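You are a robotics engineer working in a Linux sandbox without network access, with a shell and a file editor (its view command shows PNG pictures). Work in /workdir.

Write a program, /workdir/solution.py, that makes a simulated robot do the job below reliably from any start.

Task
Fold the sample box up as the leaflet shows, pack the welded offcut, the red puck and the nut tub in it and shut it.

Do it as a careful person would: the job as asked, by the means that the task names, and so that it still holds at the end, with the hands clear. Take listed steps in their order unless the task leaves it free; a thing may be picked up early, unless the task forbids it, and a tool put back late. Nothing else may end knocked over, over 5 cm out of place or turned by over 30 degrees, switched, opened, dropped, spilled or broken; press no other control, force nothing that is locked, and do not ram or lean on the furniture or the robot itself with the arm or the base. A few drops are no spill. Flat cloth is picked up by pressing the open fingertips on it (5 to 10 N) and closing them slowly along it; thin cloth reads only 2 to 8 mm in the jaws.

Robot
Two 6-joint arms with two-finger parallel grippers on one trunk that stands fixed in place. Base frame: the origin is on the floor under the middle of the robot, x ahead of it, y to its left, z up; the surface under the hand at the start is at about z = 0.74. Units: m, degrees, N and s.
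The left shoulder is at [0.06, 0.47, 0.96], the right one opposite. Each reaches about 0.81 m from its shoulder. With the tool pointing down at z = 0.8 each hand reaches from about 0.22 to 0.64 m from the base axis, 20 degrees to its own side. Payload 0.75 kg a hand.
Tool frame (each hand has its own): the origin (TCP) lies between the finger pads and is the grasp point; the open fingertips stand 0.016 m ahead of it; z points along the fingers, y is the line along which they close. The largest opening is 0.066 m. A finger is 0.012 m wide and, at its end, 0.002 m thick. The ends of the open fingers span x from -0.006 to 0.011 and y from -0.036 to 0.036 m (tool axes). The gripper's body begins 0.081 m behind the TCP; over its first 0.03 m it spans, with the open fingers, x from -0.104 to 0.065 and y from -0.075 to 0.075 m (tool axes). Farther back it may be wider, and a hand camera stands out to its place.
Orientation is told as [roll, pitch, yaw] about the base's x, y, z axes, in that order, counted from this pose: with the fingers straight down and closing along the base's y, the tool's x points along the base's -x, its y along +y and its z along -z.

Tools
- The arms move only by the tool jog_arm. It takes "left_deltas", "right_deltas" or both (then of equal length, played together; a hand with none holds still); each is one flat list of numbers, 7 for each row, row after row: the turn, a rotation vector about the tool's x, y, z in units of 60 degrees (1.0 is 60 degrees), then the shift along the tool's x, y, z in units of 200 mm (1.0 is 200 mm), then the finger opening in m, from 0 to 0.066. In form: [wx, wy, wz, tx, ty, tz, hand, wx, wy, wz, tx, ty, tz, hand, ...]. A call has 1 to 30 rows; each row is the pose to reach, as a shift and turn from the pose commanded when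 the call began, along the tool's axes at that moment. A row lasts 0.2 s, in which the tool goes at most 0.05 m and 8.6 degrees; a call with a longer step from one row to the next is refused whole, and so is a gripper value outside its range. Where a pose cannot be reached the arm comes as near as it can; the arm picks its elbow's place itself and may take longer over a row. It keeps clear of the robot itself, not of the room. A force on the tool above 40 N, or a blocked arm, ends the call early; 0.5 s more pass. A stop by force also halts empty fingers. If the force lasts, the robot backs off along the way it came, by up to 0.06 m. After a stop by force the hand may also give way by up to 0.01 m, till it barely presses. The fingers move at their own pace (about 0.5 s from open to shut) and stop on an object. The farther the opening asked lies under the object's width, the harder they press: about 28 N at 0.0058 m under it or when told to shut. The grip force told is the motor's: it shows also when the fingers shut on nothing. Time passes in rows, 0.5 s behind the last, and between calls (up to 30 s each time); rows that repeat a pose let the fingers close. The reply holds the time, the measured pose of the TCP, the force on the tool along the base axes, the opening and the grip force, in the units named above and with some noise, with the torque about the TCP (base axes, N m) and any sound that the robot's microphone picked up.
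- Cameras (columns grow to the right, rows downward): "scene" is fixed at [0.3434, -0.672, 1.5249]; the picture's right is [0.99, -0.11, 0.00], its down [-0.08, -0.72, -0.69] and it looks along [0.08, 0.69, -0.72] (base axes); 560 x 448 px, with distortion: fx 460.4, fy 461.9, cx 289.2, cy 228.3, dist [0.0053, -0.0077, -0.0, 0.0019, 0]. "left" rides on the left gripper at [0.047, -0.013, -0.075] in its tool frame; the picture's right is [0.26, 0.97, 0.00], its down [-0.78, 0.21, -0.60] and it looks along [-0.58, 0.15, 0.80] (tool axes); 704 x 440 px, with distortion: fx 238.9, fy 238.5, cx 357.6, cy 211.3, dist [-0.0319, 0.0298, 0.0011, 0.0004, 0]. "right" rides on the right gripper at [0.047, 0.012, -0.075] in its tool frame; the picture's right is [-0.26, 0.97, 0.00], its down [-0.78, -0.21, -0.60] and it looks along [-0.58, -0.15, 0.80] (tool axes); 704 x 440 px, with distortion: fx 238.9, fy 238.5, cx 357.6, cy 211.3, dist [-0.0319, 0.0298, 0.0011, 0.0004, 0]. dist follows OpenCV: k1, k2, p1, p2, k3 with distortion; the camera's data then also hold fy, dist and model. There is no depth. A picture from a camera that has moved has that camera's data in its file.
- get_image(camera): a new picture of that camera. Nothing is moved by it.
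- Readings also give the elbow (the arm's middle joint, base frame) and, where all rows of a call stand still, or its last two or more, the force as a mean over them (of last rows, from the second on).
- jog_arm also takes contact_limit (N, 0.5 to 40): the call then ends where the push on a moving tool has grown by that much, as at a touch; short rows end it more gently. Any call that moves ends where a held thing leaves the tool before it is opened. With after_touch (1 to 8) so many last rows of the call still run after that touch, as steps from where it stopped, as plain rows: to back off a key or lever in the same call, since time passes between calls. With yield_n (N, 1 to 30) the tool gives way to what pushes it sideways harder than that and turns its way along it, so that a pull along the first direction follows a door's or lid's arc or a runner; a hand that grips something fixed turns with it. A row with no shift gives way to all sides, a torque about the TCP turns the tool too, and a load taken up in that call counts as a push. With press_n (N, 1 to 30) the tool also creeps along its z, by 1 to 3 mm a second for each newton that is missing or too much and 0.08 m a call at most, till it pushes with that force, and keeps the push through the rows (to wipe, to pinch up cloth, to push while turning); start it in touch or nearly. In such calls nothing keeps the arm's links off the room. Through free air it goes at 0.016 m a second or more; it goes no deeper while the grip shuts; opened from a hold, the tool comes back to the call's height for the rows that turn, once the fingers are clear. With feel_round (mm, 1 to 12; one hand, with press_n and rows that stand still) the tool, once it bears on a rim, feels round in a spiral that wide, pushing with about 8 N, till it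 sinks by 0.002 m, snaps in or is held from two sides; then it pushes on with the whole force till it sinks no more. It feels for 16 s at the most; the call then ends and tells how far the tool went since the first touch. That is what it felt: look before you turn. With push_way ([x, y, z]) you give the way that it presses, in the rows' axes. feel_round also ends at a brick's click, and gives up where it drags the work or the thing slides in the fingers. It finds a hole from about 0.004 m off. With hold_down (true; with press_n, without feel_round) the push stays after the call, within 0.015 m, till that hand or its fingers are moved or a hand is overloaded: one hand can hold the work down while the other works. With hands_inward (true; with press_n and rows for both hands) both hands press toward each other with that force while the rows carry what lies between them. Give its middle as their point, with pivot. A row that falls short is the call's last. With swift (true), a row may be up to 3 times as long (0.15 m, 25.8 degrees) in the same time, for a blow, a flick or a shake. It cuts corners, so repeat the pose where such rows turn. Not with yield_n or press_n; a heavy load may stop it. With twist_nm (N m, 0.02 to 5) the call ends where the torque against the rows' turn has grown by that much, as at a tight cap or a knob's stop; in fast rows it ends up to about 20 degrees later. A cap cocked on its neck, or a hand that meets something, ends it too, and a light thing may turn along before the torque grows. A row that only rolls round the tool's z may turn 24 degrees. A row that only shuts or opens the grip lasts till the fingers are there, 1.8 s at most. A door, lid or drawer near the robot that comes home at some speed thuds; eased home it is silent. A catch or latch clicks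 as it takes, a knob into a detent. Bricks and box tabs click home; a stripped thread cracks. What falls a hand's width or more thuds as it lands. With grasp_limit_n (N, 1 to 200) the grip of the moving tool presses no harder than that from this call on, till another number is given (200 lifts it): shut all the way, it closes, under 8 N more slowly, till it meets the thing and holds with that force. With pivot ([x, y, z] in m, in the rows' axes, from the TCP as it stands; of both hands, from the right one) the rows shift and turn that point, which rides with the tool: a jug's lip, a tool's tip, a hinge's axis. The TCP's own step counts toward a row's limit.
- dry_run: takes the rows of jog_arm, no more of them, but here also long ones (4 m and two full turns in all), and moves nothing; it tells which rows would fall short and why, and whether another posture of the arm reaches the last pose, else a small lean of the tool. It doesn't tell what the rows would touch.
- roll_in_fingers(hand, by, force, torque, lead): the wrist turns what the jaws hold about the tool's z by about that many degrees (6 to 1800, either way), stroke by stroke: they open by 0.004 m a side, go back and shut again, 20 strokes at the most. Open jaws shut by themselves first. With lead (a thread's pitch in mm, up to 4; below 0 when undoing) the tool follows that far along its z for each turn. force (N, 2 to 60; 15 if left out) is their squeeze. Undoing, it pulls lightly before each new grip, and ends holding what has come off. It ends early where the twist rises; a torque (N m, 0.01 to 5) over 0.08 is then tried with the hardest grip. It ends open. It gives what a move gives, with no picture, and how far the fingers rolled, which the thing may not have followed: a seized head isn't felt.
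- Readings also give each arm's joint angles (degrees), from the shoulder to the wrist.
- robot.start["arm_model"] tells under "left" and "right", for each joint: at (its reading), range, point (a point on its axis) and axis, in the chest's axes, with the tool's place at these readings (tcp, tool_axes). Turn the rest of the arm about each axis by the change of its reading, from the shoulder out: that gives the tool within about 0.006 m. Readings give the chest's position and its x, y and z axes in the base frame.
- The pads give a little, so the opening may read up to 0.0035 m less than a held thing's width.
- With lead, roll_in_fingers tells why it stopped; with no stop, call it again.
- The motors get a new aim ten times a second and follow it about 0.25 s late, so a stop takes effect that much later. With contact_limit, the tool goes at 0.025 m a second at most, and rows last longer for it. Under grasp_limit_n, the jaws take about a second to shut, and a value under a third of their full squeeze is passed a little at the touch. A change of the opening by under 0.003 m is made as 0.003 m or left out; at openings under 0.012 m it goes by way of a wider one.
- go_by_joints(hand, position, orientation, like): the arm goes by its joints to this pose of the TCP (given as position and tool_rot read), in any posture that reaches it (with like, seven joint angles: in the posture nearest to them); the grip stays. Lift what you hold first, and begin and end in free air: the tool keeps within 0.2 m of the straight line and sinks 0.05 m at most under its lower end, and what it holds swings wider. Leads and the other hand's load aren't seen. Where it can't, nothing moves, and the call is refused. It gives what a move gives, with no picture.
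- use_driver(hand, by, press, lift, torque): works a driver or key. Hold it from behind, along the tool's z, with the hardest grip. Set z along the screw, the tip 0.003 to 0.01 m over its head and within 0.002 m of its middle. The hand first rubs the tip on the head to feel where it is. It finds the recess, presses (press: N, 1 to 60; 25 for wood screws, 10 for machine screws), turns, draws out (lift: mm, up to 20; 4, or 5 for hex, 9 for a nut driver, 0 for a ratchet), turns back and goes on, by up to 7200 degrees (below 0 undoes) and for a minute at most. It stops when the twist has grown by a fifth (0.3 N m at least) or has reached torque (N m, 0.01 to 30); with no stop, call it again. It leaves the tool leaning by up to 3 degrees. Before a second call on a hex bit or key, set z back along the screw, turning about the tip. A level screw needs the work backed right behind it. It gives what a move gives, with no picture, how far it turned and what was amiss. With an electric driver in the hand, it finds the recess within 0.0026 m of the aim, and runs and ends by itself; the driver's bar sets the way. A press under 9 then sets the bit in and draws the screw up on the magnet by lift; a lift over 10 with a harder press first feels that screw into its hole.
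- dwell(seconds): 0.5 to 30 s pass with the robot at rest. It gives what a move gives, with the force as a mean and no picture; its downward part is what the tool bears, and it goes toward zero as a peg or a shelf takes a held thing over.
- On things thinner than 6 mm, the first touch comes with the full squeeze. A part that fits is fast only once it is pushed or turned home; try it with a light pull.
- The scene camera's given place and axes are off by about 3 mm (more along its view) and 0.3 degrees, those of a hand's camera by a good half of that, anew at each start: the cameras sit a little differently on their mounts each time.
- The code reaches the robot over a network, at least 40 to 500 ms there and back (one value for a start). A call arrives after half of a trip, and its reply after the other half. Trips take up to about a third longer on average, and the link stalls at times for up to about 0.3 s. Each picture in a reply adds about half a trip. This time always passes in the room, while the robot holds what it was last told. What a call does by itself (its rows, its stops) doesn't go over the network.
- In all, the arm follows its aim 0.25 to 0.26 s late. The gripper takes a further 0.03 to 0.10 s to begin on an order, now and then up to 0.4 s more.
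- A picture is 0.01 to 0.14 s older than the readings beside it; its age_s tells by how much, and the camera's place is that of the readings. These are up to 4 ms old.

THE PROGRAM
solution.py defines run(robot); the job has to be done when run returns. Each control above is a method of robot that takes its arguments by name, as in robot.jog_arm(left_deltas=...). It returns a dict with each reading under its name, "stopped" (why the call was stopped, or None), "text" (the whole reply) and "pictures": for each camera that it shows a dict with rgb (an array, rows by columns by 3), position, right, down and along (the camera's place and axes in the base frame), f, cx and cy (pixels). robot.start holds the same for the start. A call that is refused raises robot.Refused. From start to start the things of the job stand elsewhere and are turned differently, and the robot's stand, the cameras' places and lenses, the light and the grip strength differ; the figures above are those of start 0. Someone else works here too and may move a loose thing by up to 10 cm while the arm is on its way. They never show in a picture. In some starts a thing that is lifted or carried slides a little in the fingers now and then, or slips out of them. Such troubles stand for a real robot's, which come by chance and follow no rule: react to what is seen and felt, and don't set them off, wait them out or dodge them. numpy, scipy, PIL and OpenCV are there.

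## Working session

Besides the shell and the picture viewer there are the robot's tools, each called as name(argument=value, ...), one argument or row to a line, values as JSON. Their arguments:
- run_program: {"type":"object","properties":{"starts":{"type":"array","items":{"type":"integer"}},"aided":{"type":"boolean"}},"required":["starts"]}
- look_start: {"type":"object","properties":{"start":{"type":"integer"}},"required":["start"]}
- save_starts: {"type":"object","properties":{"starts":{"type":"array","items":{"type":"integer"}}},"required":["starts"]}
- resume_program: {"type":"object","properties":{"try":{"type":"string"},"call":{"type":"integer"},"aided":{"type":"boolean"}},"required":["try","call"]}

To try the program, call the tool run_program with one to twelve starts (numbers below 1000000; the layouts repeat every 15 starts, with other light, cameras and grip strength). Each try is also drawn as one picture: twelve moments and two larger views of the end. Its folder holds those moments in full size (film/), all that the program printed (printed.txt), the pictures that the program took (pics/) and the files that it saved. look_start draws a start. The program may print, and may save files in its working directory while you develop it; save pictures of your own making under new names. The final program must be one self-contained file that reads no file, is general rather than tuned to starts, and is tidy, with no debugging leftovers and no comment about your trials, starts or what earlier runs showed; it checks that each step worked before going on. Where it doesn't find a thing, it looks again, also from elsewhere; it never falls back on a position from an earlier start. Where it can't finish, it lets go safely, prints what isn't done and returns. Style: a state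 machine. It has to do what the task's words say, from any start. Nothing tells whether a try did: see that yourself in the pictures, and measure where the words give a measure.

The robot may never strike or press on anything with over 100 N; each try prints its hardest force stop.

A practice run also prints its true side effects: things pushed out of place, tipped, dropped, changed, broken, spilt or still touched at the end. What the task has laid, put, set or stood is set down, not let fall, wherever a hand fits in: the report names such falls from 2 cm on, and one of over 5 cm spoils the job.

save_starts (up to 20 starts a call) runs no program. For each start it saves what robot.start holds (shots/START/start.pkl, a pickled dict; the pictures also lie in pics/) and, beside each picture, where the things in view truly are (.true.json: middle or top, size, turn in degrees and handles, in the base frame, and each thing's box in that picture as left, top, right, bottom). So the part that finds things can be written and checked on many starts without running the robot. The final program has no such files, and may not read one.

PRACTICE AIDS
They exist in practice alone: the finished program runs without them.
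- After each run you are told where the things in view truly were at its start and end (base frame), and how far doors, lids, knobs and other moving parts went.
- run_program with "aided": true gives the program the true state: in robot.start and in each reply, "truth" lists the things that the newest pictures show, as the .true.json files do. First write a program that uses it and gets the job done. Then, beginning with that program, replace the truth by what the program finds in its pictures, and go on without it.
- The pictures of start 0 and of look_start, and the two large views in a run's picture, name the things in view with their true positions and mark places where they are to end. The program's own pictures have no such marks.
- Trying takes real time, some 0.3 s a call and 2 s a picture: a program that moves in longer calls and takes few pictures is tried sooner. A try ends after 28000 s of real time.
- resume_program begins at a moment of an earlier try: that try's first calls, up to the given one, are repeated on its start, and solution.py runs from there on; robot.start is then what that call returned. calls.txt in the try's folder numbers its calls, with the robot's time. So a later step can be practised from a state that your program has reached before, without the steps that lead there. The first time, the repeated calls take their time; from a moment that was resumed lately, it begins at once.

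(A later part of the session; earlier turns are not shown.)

View /workdir/v/m.png

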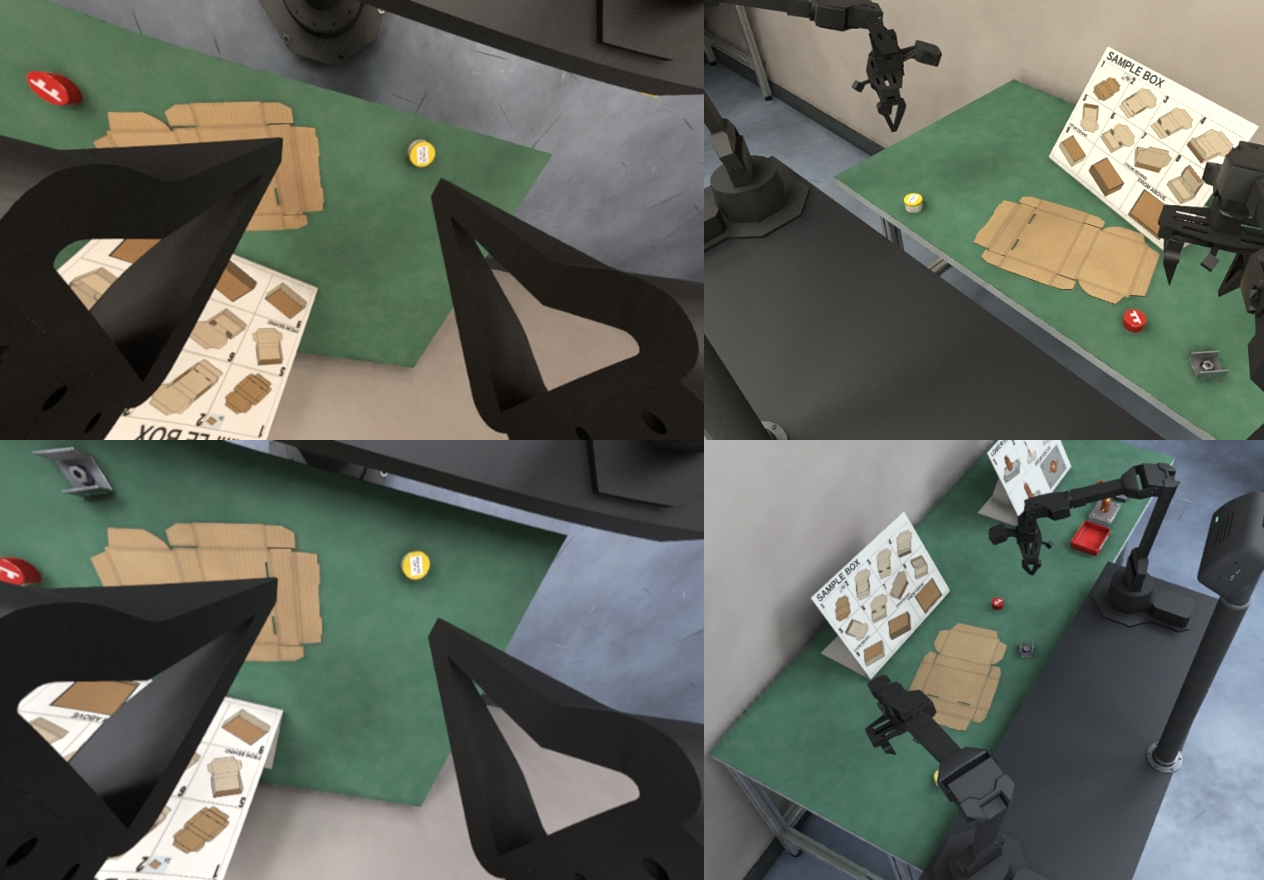

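```bash
cd /workdir; ls; ls dev; wc -l dev/*.py
```

```text
dev
p.sh
pics
runs
shots
solution.py
start0
v
__pycache__
aid.py
ba.py
ba2.py
ba_views.pkl
bot.py
cam.py
core.py
dry.py
fing.py
fing2.py
flat.py
head.py
kin.py
lg.py
lg2.py
lib.py
m1.py
m2.py
m3.py
m4.py
m5.py
m6.py
mock.py
mont.py
roll.py
sight.py
steps.py
steps_old.py
t1.py
t2.py
t3.py
t4.py
true_start_pose.npy
ts.py
    74 dev/aid.py
    23 dev/ba.py
    55 dev/ba2.py
    95 dev/bot.py
    26 dev/cam.py
   718 dev/core.py
    16 dev/dry.py
    52 dev/fing.py
    18 dev/fing2.py
    40 dev/flat.py
    11 dev/head.py
    26 dev/kin.py
    13 dev/lg.py
    12 dev/lg2.py
    71 dev/lib.py
    27 dev/m1.py
    34 dev/m2.py
     8 dev/m3.py
    11 dev/m4.py
    10 dev/m5.py
    12 dev/m6.py
    38 dev/mock.py
    10 dev/mont.py
    31 dev/roll.py
   166 dev/sight.py
   496 dev/steps.py
   236 dev/steps_old.py
     9 dev/t1.py
    11 dev/t2.py
    22 dev/t3.py
    16 dev/t4.py
    29 dev/ts.py
  2416 total
```

```bash
cd /workdir; cat dev/core.py
```

```text
import cv2
import numpy as np
from scipy.ndimage import map_coordinates
from scipy.optimize import least_squares
from scipy.spatial.distance import cdist
from scipy.spatial.transform import Rotation

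# Lengths are in millimetres, angles in degrees and forces in newtons throughout.

HANDS = ('left', 'right')
X, Y, Z = np.eye(3)
TABLE = 740.0


def vec(*v):
    return np.array(v, float)


def unit(v):
    return np.asarray(v, float) / np.linalg.norm(v)


def rot(v):
    """Rotation matrix of a rotation vector."""
    return cv2.Rodrigues(np.radians(np.asarray(v, float)))[0]


def rotvec(R):
    return Rotation.from_matrix(R).as_rotvec(degrees=True)


def sin(a):
    return np.sin(np.radians(a))


def cos(a):
    return np.cos(np.radians(a))


def atan2(y, x):
    return np.degrees(np.arctan2(y, x))


def acos(c):
    return np.degrees(np.arccos(np.clip(c, -1, 1)))


def wrap(a):
    return (a + 180) % 360 - 180


def orthonormal(M):
    u, _, vt = np.linalg.svd(np.asarray(M, float))
    return u @ vt


def frame(z, y):
    """Tool axes with the fingers along z, closing as nearly along y as can be."""
    z = unit(z)
    y = unit(y - z * (z @ y))
    return np.c_[np.cross(y, z), y, z]


# ---------------------------------------------------------------- arm kinematics

SHOULDER = {'left': vec(60, 470, 960), 'right': vec(60, -470, 960)}
JOINT_SIGN = {'left': -1.0, 'right': 1.0}
UPPER_ARM, ELBOW_BEND, FOREARM, WRIST_TO_TCP = np.hypot(300, 60), atan2(60, 300), 300.0, 199.7
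FLANGE = np.array([[0, 0, 1.0], [0, 1, 0], [-1, 0, 0]])
FINGERS_DOWN = np.diag([-1.0, 1.0, -1.0])
JOINT_RANGE = np.array([[-175, 175], [-104, 70], [2, 178], [-175, 175], [-105, 126], [-175, 175]])
EASY_RANGE = np.array([[-160, 160], [-96, 62], [10, 170], [-125, 125], [8, 118], [-145, 145]])
JOINT_STIFFNESS = 1000 * np.radians(vec(48, 280, 280, 78, 40, 10))   # N mm a degree


def forward(hand, q):
    """TCP, tool axes, and the Jacobian (shift and turn of the TCP for a degree of each joint)."""
    s = JOINT_SIGN[hand]
    waist = rot(Z * s * q[0])
    elbow = SHOULDER[hand] + waist @ rot(Y * (q[1] + ELBOW_BEND)) @ Z * UPPER_ARM
    forearm = waist @ rot(Y * (q[1] + q[2] - 90))
    wrist = elbow + forearm @ X * FOREARM
    rolled = forearm @ rot(X * s * q[3])
    R = rolled @ rot(Y * q[4]) @ rot(X * s * q[5]) @ FLANGE
    p = wrist + WRIST_TO_TCP * R[:, 2]
    axes = np.array([s * Z, waist @ Y, waist @ Y, s * forearm @ X, rolled @ Y, s * R[:, 2]])
    arms = p - np.array([SHOULDER[hand], SHOULDER[hand], elbow, wrist, wrist, wrist])
    return p, R, np.r_[np.radians(np.cross(axes, arms)).T, axes.T]


def inverse(hand, p, R, near=None):
    s = JOINT_SIGN[hand]
    w = p - WRIST_TO_TCP * R[:, 2] - SHOULDER[hand]
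    d = np.linalg.norm(w)
    waist = atan2(w[1], w[0])
    shoulder = atan2(np.hypot(w[0], w[1]), w[2]) - ELBOW_BEND \
        - acos((UPPER_ARM ** 2 + d * d - FOREARM ** 2) / (2 * UPPER_ARM * d))
    elbow = acos((d * d - UPPER_ARM ** 2 - FOREARM ** 2) / (2 * UPPER_ARM * FOREARM)) + ELBOW_BEND
    M = (rot(Z * waist) @ rot(Y * (shoulder + elbow - 90))).T @ R @ FLANGE.T
    q = vec(s * waist, shoulder, elbow, s * atan2(M[1, 0], -M[2, 0]), acos(M[0, 0]), s * atan2(M[0, 1], M[0, 2]))
    flipped = np.r_[q[:3], wrap(q[3] + 180), -q[4], wrap(q[5] + 180)]
    return flipped if near is not None and abs(flipped - near).sum() < abs(q - near).sum() else q


def stretch(hand, p, R):
    """Distance from the shoulder to the wrist."""
    return np.linalg.norm(p - WRIST_TO_TCP * R[:, 2] - SHOULDER[hand])


def servo_lag(q):
    """How far each joint rests from its command: a sag, and half the width of its friction band."""
    reach = UPPER_ARM * sin(q[1] + ELBOW_BEND) + FOREARM * sin(q[1] + q[2])
    lowering, raising = 0.22, 1.65 + (reach - 380) * 0.005
    return vec(0, (raising + lowering) / 2, 0.42, 0, 0.1, 0), vec(0.08, (raising - lowering) / 2, 0.55, 0.2, 0.25, 0.15)


# ---------------------------------------------------------------- the box

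CARD = 3.0


class Panel:
    """A piece of the blank. Box axes: from the middle of the base, y toward the lid, z up from the table."""

    def __init__(self, parent, pivot, axis, outline):
        self.parent, self.axis = parent, np.asarray(axis, float)
        self.pivot = vec(*pivot, CARD / 2)
        self.outline = np.array(outline, float)


def whole(half):
    return half + [(-x, y) for x, y in half[::-1]]


def lay_out_blank():
    panels = {
        'base': Panel(None, (0, 0), Z, whole([(84, -59.2), (84, 59)])),
        'front': Panel('base', (0, -59.2), -X, whole([(84, -59.2), (85.5, -64), (85.5, -96.4)])),
        'top': Panel('front', (0, -96.4), -X, whole([(81.2, -96.4), (81.2, -103.1)])),
        'inner': Panel('top', (0, -103.1), -X, whole([(81.2, -103.1), (78.4, -138), (63, -138), (61.6, -141),
                                                      (30, -141), (28.6, -138)])),
        'back': Panel('base', (0, 59), X, whole([(84, 59), (84, 96)])),
        'lid': Panel('back', (0, 96), X, whole([(79.7, 96), (79.7, 204)])),
        'flap': Panel('lid', (0, 204), X, whole([(74.5, 204), (63.3, 232.7)])),
    }
    for s in (1, -1):
        def mirrored(points):
            return [(s * x, y) for x, y in points]
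        panels['side', s] = Panel('base', (84 * s, 0), -s * Y, mirrored([(84, -56.2), (120.9, -56.2), (120.9, 56.2), (84, 56.2)]))
        panels['front ear', s] = Panel(('side', s), (0, -55.7), -X, mirrored([(87, -56.2), (87, -103), (109, -103), (119, -83), (119, -56.2)]))
        panels['back ear', s] = Panel(('side', s), (0, 55.7), X, mirrored([(87, 56.2), (87, 100.1), (109, 100.1), (119, 80.2), (119, 56.2)]))
        panels['wing', s] = Panel('lid', (79.5 * s, 0), -s * Y, mirrored([(79.7, 197.5), (108.4, 186.5), (108.4, 134.6), (102.8, 122.9), (96.9, 113.7),
                                                                          (91.2, 107.7), (85.2, 103.8), (79.7, 102.7)]))
    return panels


PANELS = lay_out_blank()
NAMES = list(PANELS)
HINGES = NAMES[1:]


def chain(name):
    return [] if name == 'base' else chain(PANELS[name].parent) + [name]


def place_panels(angles, origin=np.zeros(3), axes=np.eye(3)):
    """Rotation and shift that take each panel from the flat blank to its place."""
    placed = {'base': (axes, origin)}
    for name in HINGES:
        panel = PANELS[name]
        R, t = placed[panel.parent]
        turn = rot(panel.axis * angles.get(name, 0.0))
        placed[name] = (R @ turn, t + R @ (panel.pivot - turn @ panel.pivot))
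    return placed


def inside(outline, points):
    a, b = outline, np.roll(outline, -1, 0)
    x, y = points[:, :1], points[:, 1:2]
    crossing = a[:, 0] + (y - a[:, 1]) * (b[:, 0] - a[:, 0]) / (b[:, 1] - a[:, 1] + 1e-12)
    return (((a[:, 1] > y) != (b[:, 1] > y)) & (x < crossing)).sum(1) % 2 == 1


def sample_edges(step=4.0):
    """Points along the panels' edges: panel number, place on the blank, outward normal, and whether it is a crease."""
    rows = []
    for number, panel in enumerate(PANELS.values()):
        for a, b in zip(panel.outline, np.roll(panel.outline, -1, 0)):
            length = np.linalg.norm(b - a)
            if length < 8:
                continue
            normal = vec(b[1] - a[1], a[0] - b[0]) / length
            if inside(panel.outline, ((a + b) / 2 + normal)[None])[0]:
                normal = -normal
            for share in np.linspace(2.5 / length, 1 - 2.5 / length, max(2, int(length / step))):
                point = a + (b - a) * share
                crease = any(inside(other.outline, (point + 0.5 * normal)[None])[0] for other in PANELS.values())
                rows.append((number, *point, CARD / 2, *normal, 0, crease))
    rows = np.array(rows)
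    return rows[:, 0].astype(int), rows[:, 1:4], rows[:, 4:7], rows[:, 7] > 0


EDGE_PANEL, EDGE_POINT, EDGE_NORMAL, EDGE_IS_CREASE = sample_edges()


def cast(placed, eye, targets):
    """For each ray from the eye to a target and each panel: at what share of the way the ray meets it (inf if never)."""
    hits = np.full((len(targets), len(NAMES)), np.inf)
    for number, name in enumerate(NAMES):
        R, t = placed[name]
        start = (eye - t) @ R
        ways = (targets - eye) @ R
        for level in (CARD, 0.0) if start[2] < CARD / 2 else (0.0, CARD):
            share = (level - start[2]) / (ways[:, 2] + 1e-12)
            met = (share > 0) & inside(PANELS[name].outline, start[:2] + share[:, None] * ways[:, :2])
            hits[met, number] = share[met]
    return hits


# ---------------------------------------------------------------- cameras

MOUNT = {
    'left': (vec(47, -12.5, -75), orthonormal([[0.2574, -0.7752, -0.5769], [0.9663, 0.2064, 0.1537], [0, -0.597, 0.8022]])),
    'right': (vec(47, 12.5, -75), orthonormal([[-0.2554, -0.7753, -0.5777], [0.9668, -0.2052, -0.152], [0, -0.5973, 0.802]])),
}
TIP = vec(3.5, 0, 16.4)   # middle of the closed fingertips, in tool axes


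class View:
    """A picture, with the lens and the place of its camera."""

    def __init__(self, picture):
        self.rgb = np.asarray(picture['rgb'], np.float32)
        self.eye = 1000 * np.array(picture['position'], float)
        self.axes = orthonormal(np.array([picture['right'], picture['down'], picture['along']]).T)
        self.K = np.array([[picture['f'], 0, picture['cx']], [0, picture.get('fy', picture['f']), picture['cy']], [0, 0, 1.0]])
        self.dist = np.array(picture.get('dist', np.zeros(5)), float)

    def project(self, points):
        c = (points - self.eye) @ self.axes
        depth = np.maximum(c[..., 2], 0.1)
        x, y = c[..., 0] / depth, c[..., 1] / depth
        k1, k2, p1, p2, k3 = self.dist
        r2 = np.minimum(x * x + y * y, 6)
        gain = 1 + r2 * (k1 + r2 * (k2 + r2 * k3))
        u = x * gain + 2 * p1 * x * y + p2 * (r2 + 2 * x * x)
        v = y * gain + p1 * (r2 + 2 * y * y) + 2 * p2 * x * y
        return np.stack([self.K[0, 0] * u + self.K[0, 2], self.K[1, 1] * v + self.K[1, 2]], -1)

    def rays(self, pixels):
        flat = cv2.undistortPointsIter(np.asarray(pixels, float).reshape(-1, 1, 2), self.K, self.dist, None, None, (3, 30, 1e-9))
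        return np.c_[flat.reshape(-1, 2), np.ones(len(flat))] @ self.axes.T

    def on_level(self, pixels, z):
        rays = self.rays(pixels)
        return self.eye + rays * ((z - self.eye[2]) / rays[:, 2])[:, None]

    def colours(self, pixels):
        at = [pixels[..., 1], pixels[..., 0]]
        return np.stack([map_coordinates(self.rgb[..., k], at, order=1) for k in range(3)], -1)

    def normals(self, points, along, outward):
        """Pixels of points on edges, and the edges' outward normals in the picture."""
        pixels = self.project(points)
        tangent = self.project(points + 0.1 * along) - pixels
        normal = np.c_[tangent[:, 1], -tangent[:, 0]] / (np.linalg.norm(tangent, axis=1)[:, None] + 1e-9)
        return pixels, normal * np.sign(((self.project(points + 0.1 * outward) - pixels) * normal).sum(1))[:, None]

    def find_steps(self, pixels, normals, reach, accept):
        """How far along each normal the nearest strong step in colour lies that `accept` allows (nan if none)."""
        half = 5
        offsets = np.arange(-np.ceil(reach.max()) - half / 2, np.ceil(reach.max()) + half / 2 + 0.1, 0.5)
        across = np.c_[normals[:, 1], -normals[:, 0]][:, None]
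        line = pixels[:, None] + offsets[None, :, None] * normals[:, None]
        colour = sum(self.colours(line + k * across) for k in (-1, 0, 1)) / 3
        within, beyond = colour[:, :-2 * half], colour[:, 2 * half:]
        middle = offsets[half:-half]
        strength = np.linalg.norm(colour[:, half + 2:2 - half] - colour[:, half - 2:-half - 2], axis=-1)
        peak = np.zeros(strength.shape, bool)
        peak[:, 1:-1] = (strength[:, 1:-1] >= strength[:, :-2]) & (strength[:, 1:-1] >= strength[:, 2:])
        allowed = peak & accept(within, beyond) & (abs(middle) <= reach[:, None]) & (strength > 7)
        score = np.where(allowed, np.minimum(strength, 40) * (1.3 - abs(middle) / reach[:, None]), 0)
        best, rows = np.clip(score.argmax(1), 1, len(middle) - 2), np.arange(len(pixels))
        a, b, c = (strength[rows, best + k] for k in (-1, 0, 1))
        found = middle[best] + 0.25 * (a - c) / np.minimum(a - 2 * b + c, -1e-6)
        return np.where(score.max(1) > 0, found, np.nan)


def is_dark(c):
    return c.max(-1) < 62


def is_card(c):
    r, g, b = c[..., 0], c[..., 1], c[..., 2]
    return (r > 1.05 * g) & (r < 1.5 * g) & (b < 0.9 * g) & (b > 0.45 * g) & (r > 55)


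def is_green(c):
    return (c[..., 1] > 1.17 * c[..., 0]) & (c[..., 1] > c[..., 2]) & (c[..., 1] > 30)


def finger_lines(opening):
    """Points, directions and outward sides of the edges that the hand's camera sees of its fingers."""
    rows = []
    for s in (1, -1):
        gap = opening / 2
        rows += [(x, s * gap, 16.5, *X, *Z) for x in np.linspace(0, 7, 8)]
        rows += [(-1.35 - 0.359 * d, s * (gap + 0.098 * d), 16.56 - d, 0.359, -0.098 * s, 1, *-X) for d in np.linspace(3, 42, 14)]
        rows += [(8.23 + 0.213 * d, s * (gap + 2.76 + 0.395 * d), 16.56 - d, 0.213, 0.395 * s, -1, *X) for d in np.linspace(3, 25, 12)]
    rows = np.array(rows)
    return rows[:, :3], rows[:, 3:6], rows[:, 6:]


def calibrate_mount(hand, picture, opening):
    """Where the camera sits on the hand, told by the outline of the open fingers."""
    view = View(picture)
    points, along, outward = finger_lines(opening)

    def seat(x):
        view.eye, view.axes = MOUNT[hand][0] + x[:3], rot(x[3:]) @ MOUNT[hand][1]

    x = np.zeros(6)
    for reach, scale in ((11, 3), (4, 1), (2, 0.3)):
        seat(x)
        pixels, normals = view.normals(points, along, outward)
        steps = view.find_steps(pixels, normals, np.full(len(points), reach),
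                                lambda a, b: (a.max(-1) < 80) & (b.max(-1) > a.max(-1) + 25))
        seen = np.isfinite(steps)

        def misfit(x):
            seat(x)
            return np.r_[(((view.project(points) - pixels) * normals).sum(1) - steps)[seen], 0.2 * x[:3], 3 * x[3:]]
        x = least_squares(misfit, x, loss='soft_l1', f_scale=scale).x
    seat(x)
    return view.eye, view.axes


# ---------------------------------------------------------------- what is known of the box and the arms

POSE, ANGLES = slice(0, 6), slice(6, 6 + len(HINGES))
ARM = {'left': slice(21, 30), 'right': slice(30, 39)}
SCENE, JITTER, STATE_SIZE = slice(39, 45), slice(45, 51), 51
SLOT = {name: ANGLES.start + k for k, name in enumerate(HINGES)}


class Belief:
    """Gaussian estimate of the box's pose, its hinge angles, the arms' joint offsets and the scene camera's seat."""

    def __init__(self):
        self.x = np.zeros(STATE_SIZE)
        self.x[2] = TABLE
        spread = np.full(STATE_SIZE, 0.02)
        spread[SCENE] = [4, 4, 4, 0.35, 0.35, 0.35]
        for hand in HANDS:
            spread[ARM[hand]] = [0.8, 0.8, 0.8, 2, 1.5, 2.5, 3, 3, 3]
        self.cov = np.diag(spread ** 2)
< truncated lines 357-427 >
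...):
        """The box's edges that the view should show: pixels, normals, their change with the state, and whether card lies behind."""
        placed = self.placed()
        R = np.array([placed[name][0] for name in NAMES])[EDGE_PANEL]
        t = np.array([placed[name][1] for name in NAMES])[EDGE_PANEL]
        points = np.einsum('nij,nj->ni', R, EDGE_POINT) + t
        outward, up = np.einsum('nij,nj->ni', R, EDGE_NORMAL), R[:, :, 2]
        along = np.cross(up, outward)
        _, normals = view.normals(points, along, outward)
        lean = ((view.project(points + up) - view.project(points)) * normals).sum(1)
        points = points + up * np.sign(lean)[:, None] * CARD / 2
        pixels = view.project(points)
        gradient = np.stack([((view.project(points + 0.05 * e) - pixels) * normals).sum(1) / 0.05 for e in np.eye(3)], 1)
        scale = np.linalg.norm(gradient, axis=1) + 1e-9
        height, width = view.rgb.shape[:2]
        shown = (pixels.min(1) > 5) & (pixels[:, 0] < width - 6) & (pixels[:, 1] < height - 6) \
            & ((points - view.eye) @ view.axes[:, 2] > 25)
        sideways = gradient / scale[:, None] ** 2
        distance = np.linalg.norm(points - view.eye, axis=1)
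        shown &= (1 - cast(placed, view.eye, points + 0.5 * sideways).min(1)) * distance < 2.5
        behind = np.minimum(cast(placed, view.eye, points + 1.5 * sideways).min(1), cast(placed, view.eye, points + 4 * sideways).min(1))
        on_card = np.isfinite(behind)
        shown &= ~on_card | ((behind - 1) * distance > 5)

        def turning(pivot):
            return np.radians(np.cross(points - pivot, gradient))
        change = -np.c_[gradient, turning(view.eye)] @ camera_change
        change[:, POSE] += np.c_[gradient, turning(self.origin)]
        for name in HINGES:
            R, t = placed[name]
            moved = np.isin(EDGE_PANEL, [k for k, other in enumerate(NAMES) if name in chain(other)])
            change[:, SLOT[name]] = moved * (turning(R @ PANELS[name].pivot + t) @ (R @ PANELS[name].axis))
        return np.nonzero(shown)[0], pixels[shown], normals[shown], change[shown], on_card[shown]

    def absorb(self, view, camera, given):
        """Fit the estimate to the edges in a view. Returns the edge points that fit, and those that were looked for."""
        self.reset(JITTER, 0, [0.4, 0.4, 0.4, 0.06, 0.06, 0.06])
        prior, information = self.x.copy(), np.linalg.inv(self.cov)
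        fitting = index = np.zeros(0, int)
        for limit, tolerance in ((30, 6), (18, 3), (10, 1.5), (5, 0.8), (3, 0.5), (2, 0.4)):
            index, pixels, normals, change, on_card = self.edges(view, self.seat(view, camera, given))
            if len(index) < 8:
                break
            reach = np.clip(3 * np.sqrt(((change @ self.cov) * change).sum(1)), 2, limit)
            steps = view.find_steps(pixels, normals, reach, lambda a, b: is_card(a) & np.where(
                on_card[:, None], is_card(b), ~is_card(b) & (is_green(b) | ~is_dark(b))))
            seen = np.isfinite(steps)
            H, steps, noise = change[seen], steps[seen], np.where(on_card[seen], 2.5, 1.0) * (0.6 + tolerance)
            update = np.zeros(STATE_SIZE)
            for easing in (3, 1.5, 1, 1):
                weight = 1 / (1 + ((steps - H @ update) / (tolerance * easing)) ** 2) / noise ** 2
                total = information + H.T @ (weight[:, None] * H)
                update = np.linalg.solve(total, H.T @ (weight * steps) + information @ (prior - self.x))
            self.x += update
            fitting = index[seen][abs(steps - H @ update) < 1]
        else:
            self.cov = np.linalg.inv(total)
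        self.seat(view, camera, given)
        return fitting, index

    def support(self, view, camera, given, name, angle):
        """How well a view bears out that a crease stands near an angle."""
        trial = self.copy()
        trial.expect(name, angle, 7)
        moved = [k for k, other in enumerate(NAMES) if name in chain(other)]
        fitting, sought = (np.isin(EDGE_PANEL[index], moved).sum() for index in trial.absorb(view, camera, given))
        return fitting / (sought + 8)


# ---------------------------------------------------------------- moving the arms

OPEN = 66.0
MOST_LEAD = vec(3, 0.7, 0.7, 1.5, 1.5, 1)


class Trouble(Exception):
    """A move or a step did not go as planned."""


class Aim:
    """What a hand is to do: its TCP, tool axes, finger opening, and the force it puts on what it touches."""

    def __init__(self, p, R, opening, push=(0, 0, 0)):
        self.p, self.R, self.opening, self.push = np.asarray(p, float), R, opening, np.asarray(push, float)

    @staticmethod
    def tip(point, R, opening, finger=0, push=(0, 0, 0)):
        """With the end of one finger (+1 or -1), or the middle between both (0), at a point."""
        return Aim(point - R @ (TIP + Y * finger * opening / 2), R, opening, push)

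    def fingertip(self, finger=0):
        return self.p + self.R @ (TIP + Y * finger * self.opening / 2)

    def but(self, shift=(0, 0, 0), opening=None, push=None):
        return Aim(self.p + shift, self.R, self.opening if opening is None else opening, self.push if push is None else push)

    def toward(self, other, share):
        def mix(a, b):
            return a + (b - a) * share
        return Aim(mix(self.p, other.p), self.R @ rot(share * rotvec(self.R.T @ other.R)),
                   mix(self.opening, other.opening), mix(self.push, other.push))


class Arm:
    def __init__(self, hand, reply):
        self.hand = hand
        self.read(reply)
        self.wanted = self.q.copy()                    # joint readings aimed at
        self.sent = self.q - servo_lag(self.q)[0]      # joint angles of the last command
        self.way = np.zeros(6)                         # which way each joint last went
        self.aimed_opening, self.push = min(self.opening, OPEN), np.zeros(3)
        self.resting = self.q.copy()                   # `wanted`, without the part that makes the push
        self.lead = np.zeros(6)                        # added to the command to overcome a load

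    def read(self, reply):
        hand = self.hand
        R = Rotation.from_euler('xyz', reply[hand + '_tool_rot'], degrees=True).as_matrix() @ FINGERS_DOWN
        self.q = inverse(hand, 1000 * np.array(reply[hand + '_position']), R, np.delete(reply[hand + '_joint angles'], 2))
        self.opening, self.grip = 1000 * reply[hand + '_opening'], reply[hand + '_grasp_force']
        self.force = np.array(reply[hand + '_force'])

    def rows(self, belief, aims):
        """jog_arm rows for the aims, led so as to make up for the joints' sag and friction."""
        start, axes, _ = forward(self.hand, self.sent)
        rows = []
        for aim in aims:
            self.resting = q = belief.joints(self.hand, aim.p, aim.R, self.resting)
            q = q + forward(self.hand, q)[2][:3].T @ aim.push / np.radians(1) / JOINT_STIFFNESS
            self.way = np.clip(self.way + (q - self.wanted) / 0.15, -1, 1)
            sag, band = servo_lag(q)
            self.wanted, self.sent = q, q + self.lead - sag + band * self.way * max(0, 1 - np.linalg.norm(aim.push) / 14)
            self.aimed_opening, self.push = aim.opening, aim.push
            p, R, _ = forward(self.hand, self.sent)
            rows += [*rotvec(axes.T @ R) / 60, *(p - start) @ axes / 200, np.clip(aim.opening, 0, OPEN) / 1000]
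        return [float(v) for v in rows]

    def settle(self):
        """In free air the readings tell where the command really lies."""
        sag, band = servo_lag(self.q)
        middle = self.q - sag
        self.sent = np.where(abs(self.way) > 0.99, middle + band * self.way,
                             np.clip(self.sent, middle - 1.3 * band, middle + 1.3 * band))
        self.wanted = self.q.copy()

    def lean_in(self, gain=0.9):
        """Lead the command by what a load has held the joints back."""
        self.lead = np.clip(self.lead + gain * (self.resting - self.q), -MOST_LEAD, MOST_LEAD)

    def halt(self):
        self.sent, self.wanted, self.resting = self.q.copy(), self.q.copy(), self.q.copy()
        self.way, self.push, self.lead = np.zeros(6), np.zeros(3), np.zeros(6)


class Body:
    """The robot: moves its hands to aims given in true places, and keeps the belief up to date with its pictures."""

    def __init__(self, robot):
        self.robot = robot
        self.arms = {hand: Arm(hand, robot.start) for hand in HANDS}
        self.belief = Belief()

    def call(self, control, **arguments):
        reply = getattr(self.robot, control)(**arguments)
        if 'left_position' in reply:
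            for arm in self.arms.values():
                arm.read(reply)
        return reply

    def aim(self, hand):
        arm = self.arms[hand]
        return Aim(*self.belief.tool(hand, arm.resting)[:2], arm.aimed_opening, arm.push)

    def actual(self, hand):
        arm = self.arms[hand]
        return Aim(*self.belief.tool(hand, arm.q)[:2], arm.opening)

    def move(self, paths, step=25.0, turn=6.0, stay=0, free=False, **options):
        """Take each hand through its list of aims (of equal length), at most `step` mm and `turn` degrees a row."""
        paths = {hand: [self.aim(hand)] + list(path) for hand, path in paths.items()}
        if free:
            for hand in paths:
                self.arms[hand].lead = np.zeros(6)
        aims = {hand: [] for hand in paths}
        for k in range(1, len(next(iter(paths.values())))):
            pairs = {hand: (path[k - 1], path[k]) for hand, path in paths.items()}
            count = int(np.ceil(max(max(np.linalg.norm(b.p - a.p) / step, np.linalg.norm(rotvec(a.R.T @ b.R)) / turn,
                                        np.linalg.norm(b.push - a.push) / 4, 0.5) for a, b in pairs.values()) - 1e-6))
            for hand, (a, b) in pairs.items():
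                aims[hand] += [a.toward(b, (i + 1) / count) for i in range(count)]
        for hand, row in aims.items():
            row += row[-1:] * stay
            for aim in row:
                if not reachable(hand, aim):
                    raise Trouble(f'the {hand} hand cannot reach {aim.p.round()}')
        for first in range(0, len(row), 30):
            deltas = {hand + '_deltas': self.arms[hand].rows(self.belief, aims[hand][first:first + 30]) for hand in aims}
            reply = self.call('jog_arm', **deltas, **options)
            if reply['stopped']:
                for arm in self.arms.values():
                    arm.halt()
                raise Trouble(reply['stopped'])
        if free:
            for hand in aims:
                self.arms[hand].settle()
        return reply

    def miss(self, hand):
        return np.linalg.norm(self.actual(hand).p - self.aim(hand).p)

    def reach(self, goals, within=1.5, **options):
        """Move through free air, and correct until the hands are there."""
        for _ in range(3):
            self.move({hand: [goal] for hand, goal in goals.items()}, free=True, **options)
            goals = {hand: goal for hand, goal in goals.items() if self.miss(hand) > within}
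            if not goals:
                break

    def shove(self, paths, **options):
        """Move against a light load, and make up for how far the hands were held back."""
        self.move(paths, **options)
        for hand in paths:
            self.arms[hand].lean_in()

    def picture(self, camera):
        return self.call('get_image', camera=camera)['pictures'][camera]

    def look(self, camera, name=None, guesses=()):
        """Bring the belief up to date with a picture; a crease's angle is sought from each of the guesses."""
        view = View(self.picture(camera))
        given = (view.eye, view.axes) if camera == 'scene' else self.arms[camera].q
        if name:
            self.belief.expect(name, max(guesses, key=lambda guess: self.belief.support(view, camera, given, name, guess)), 7)
        view.fitting, view.sought = self.belief.absorb(view, camera, given)
        return view


def reachable(hand, aim, margin=0.0):
    q = inverse(hand, aim.p, aim.R)
    return stretch(hand, aim.p, aim.R) < 600 - margin \
        and bool(((q > JOINT_RANGE[:, 0] + 2 + margin / 2) & (q < JOINT_RANGE[:, 1] - 2 - margin / 2)).all())


# ---------------------------------------------------------------- room for the hands

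FINGER_SPHERES = np.array([(x, s * y, z, r) for x, y, z, r in (
    (-1.5, 4.3, 4, 4), (6.5, 4.3, 4, 4), (-4.5, 7.7, -10, 6), (7.5, 7.7, -10, 6), (-8, 13, -30, 9.5), (8, 13, -30, 9.5), (0, 21, -57, 19))
    for s in (1, -1)])
BODY_SPHERES = np.array([(0, y, -97, 22) for y in (-55, -28, 0, 28, 55)]
                        + [(-84, 0, -104, 29), (-48, 0, -115, 24), (48, 0, -86, 24), (0, 0, -135, 36), (0, 0, -170, 36), (0, 0, -200, 40)], float)
HAND_SPHERES = np.r_[FINGER_SPHERES, BODY_SPHERES]
JAW_SIDE = np.r_[np.sign(FINGER_SPHERES[:, 1]), np.zeros(len(BODY_SPHERES))]
GAP_WORTH = np.where(HAND_SPHERES[:, 2] > -35, 4, 2)   # the fingers are placed more surely than the wrist


def hand_spheres(aim):
    """The gripper and wrist, without the last of the fingertips, as rows of centre and radius."""
    centres = HAND_SPHERES[:, :3] + np.outer(JAW_SIDE, Y) * aim.opening / 2
    return np.c_[aim.p + centres @ aim.R.T, HAND_SPHERES[:, 3]]


def gaps(spheres, others):
    return (cdist(spheres[:, :3], others[:, :3]) - others[:, 3]).min(1, initial=np.inf) - spheres[:, 3]


def gap_between(spheres, others):
    return gaps(spheres, others).min()


def freedom(hand, aim, obstacles):
    """The least of the margins, in mm, that an aim leaves to the arm's limits, the table, the robot's plate and obstacles."""
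    margin = 590 - stretch(hand, aim.p, aim.R)
    if margin <= 0:
        return margin
    q = inverse(hand, aim.p, aim.R)
    spheres = hand_spheres(aim)
    centres, radii = spheres[:, :3], spheres[:, 3]
    to_plate = np.hypot(np.maximum(centres[:, 0] - 177, 0), np.maximum(centres[:, 2] - 830, 0)) - radii
    return min(margin, 2 * np.minimum(q - EASY_RANGE[:, 0], EASY_RANGE[:, 1] - q).min(), to_plate.min() - 18,
               3 * ((centres[:, 2] - radii)[12:].min() - TABLE - 6), (GAP_WORTH * gaps(spheres, obstacles)).min())


def tool_axes(across, lean=0.0, roll=0.0, flip=1):
    """Fingers that close along the level direction `across`, with the wrist first leaned along
    Z x across by `lean` and then rolled toward `across` by `roll`. Finger `flip` is on the side of `across`."""
    along = np.cross(Z, across)
    return rot(along * roll) @ frame(-Z * cos(lean) - along * sin(lean), flip * across)


def touch(point, R, opening, finger=0, push=(0, 0, 0), normal=Z):
    """The aim that brings the foremost corner of a fingertip to a point of a surface with that normal."""
    corners = np.array([(x, y * s, 0) for x in (-4.8, 4.8) for y in (0, 2.6) for s in ([finger] if finger else [1, -1])]) @ R.T
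    return Aim.tip(point - normal * (corners @ normal).min(), R, opening, finger, push)
```

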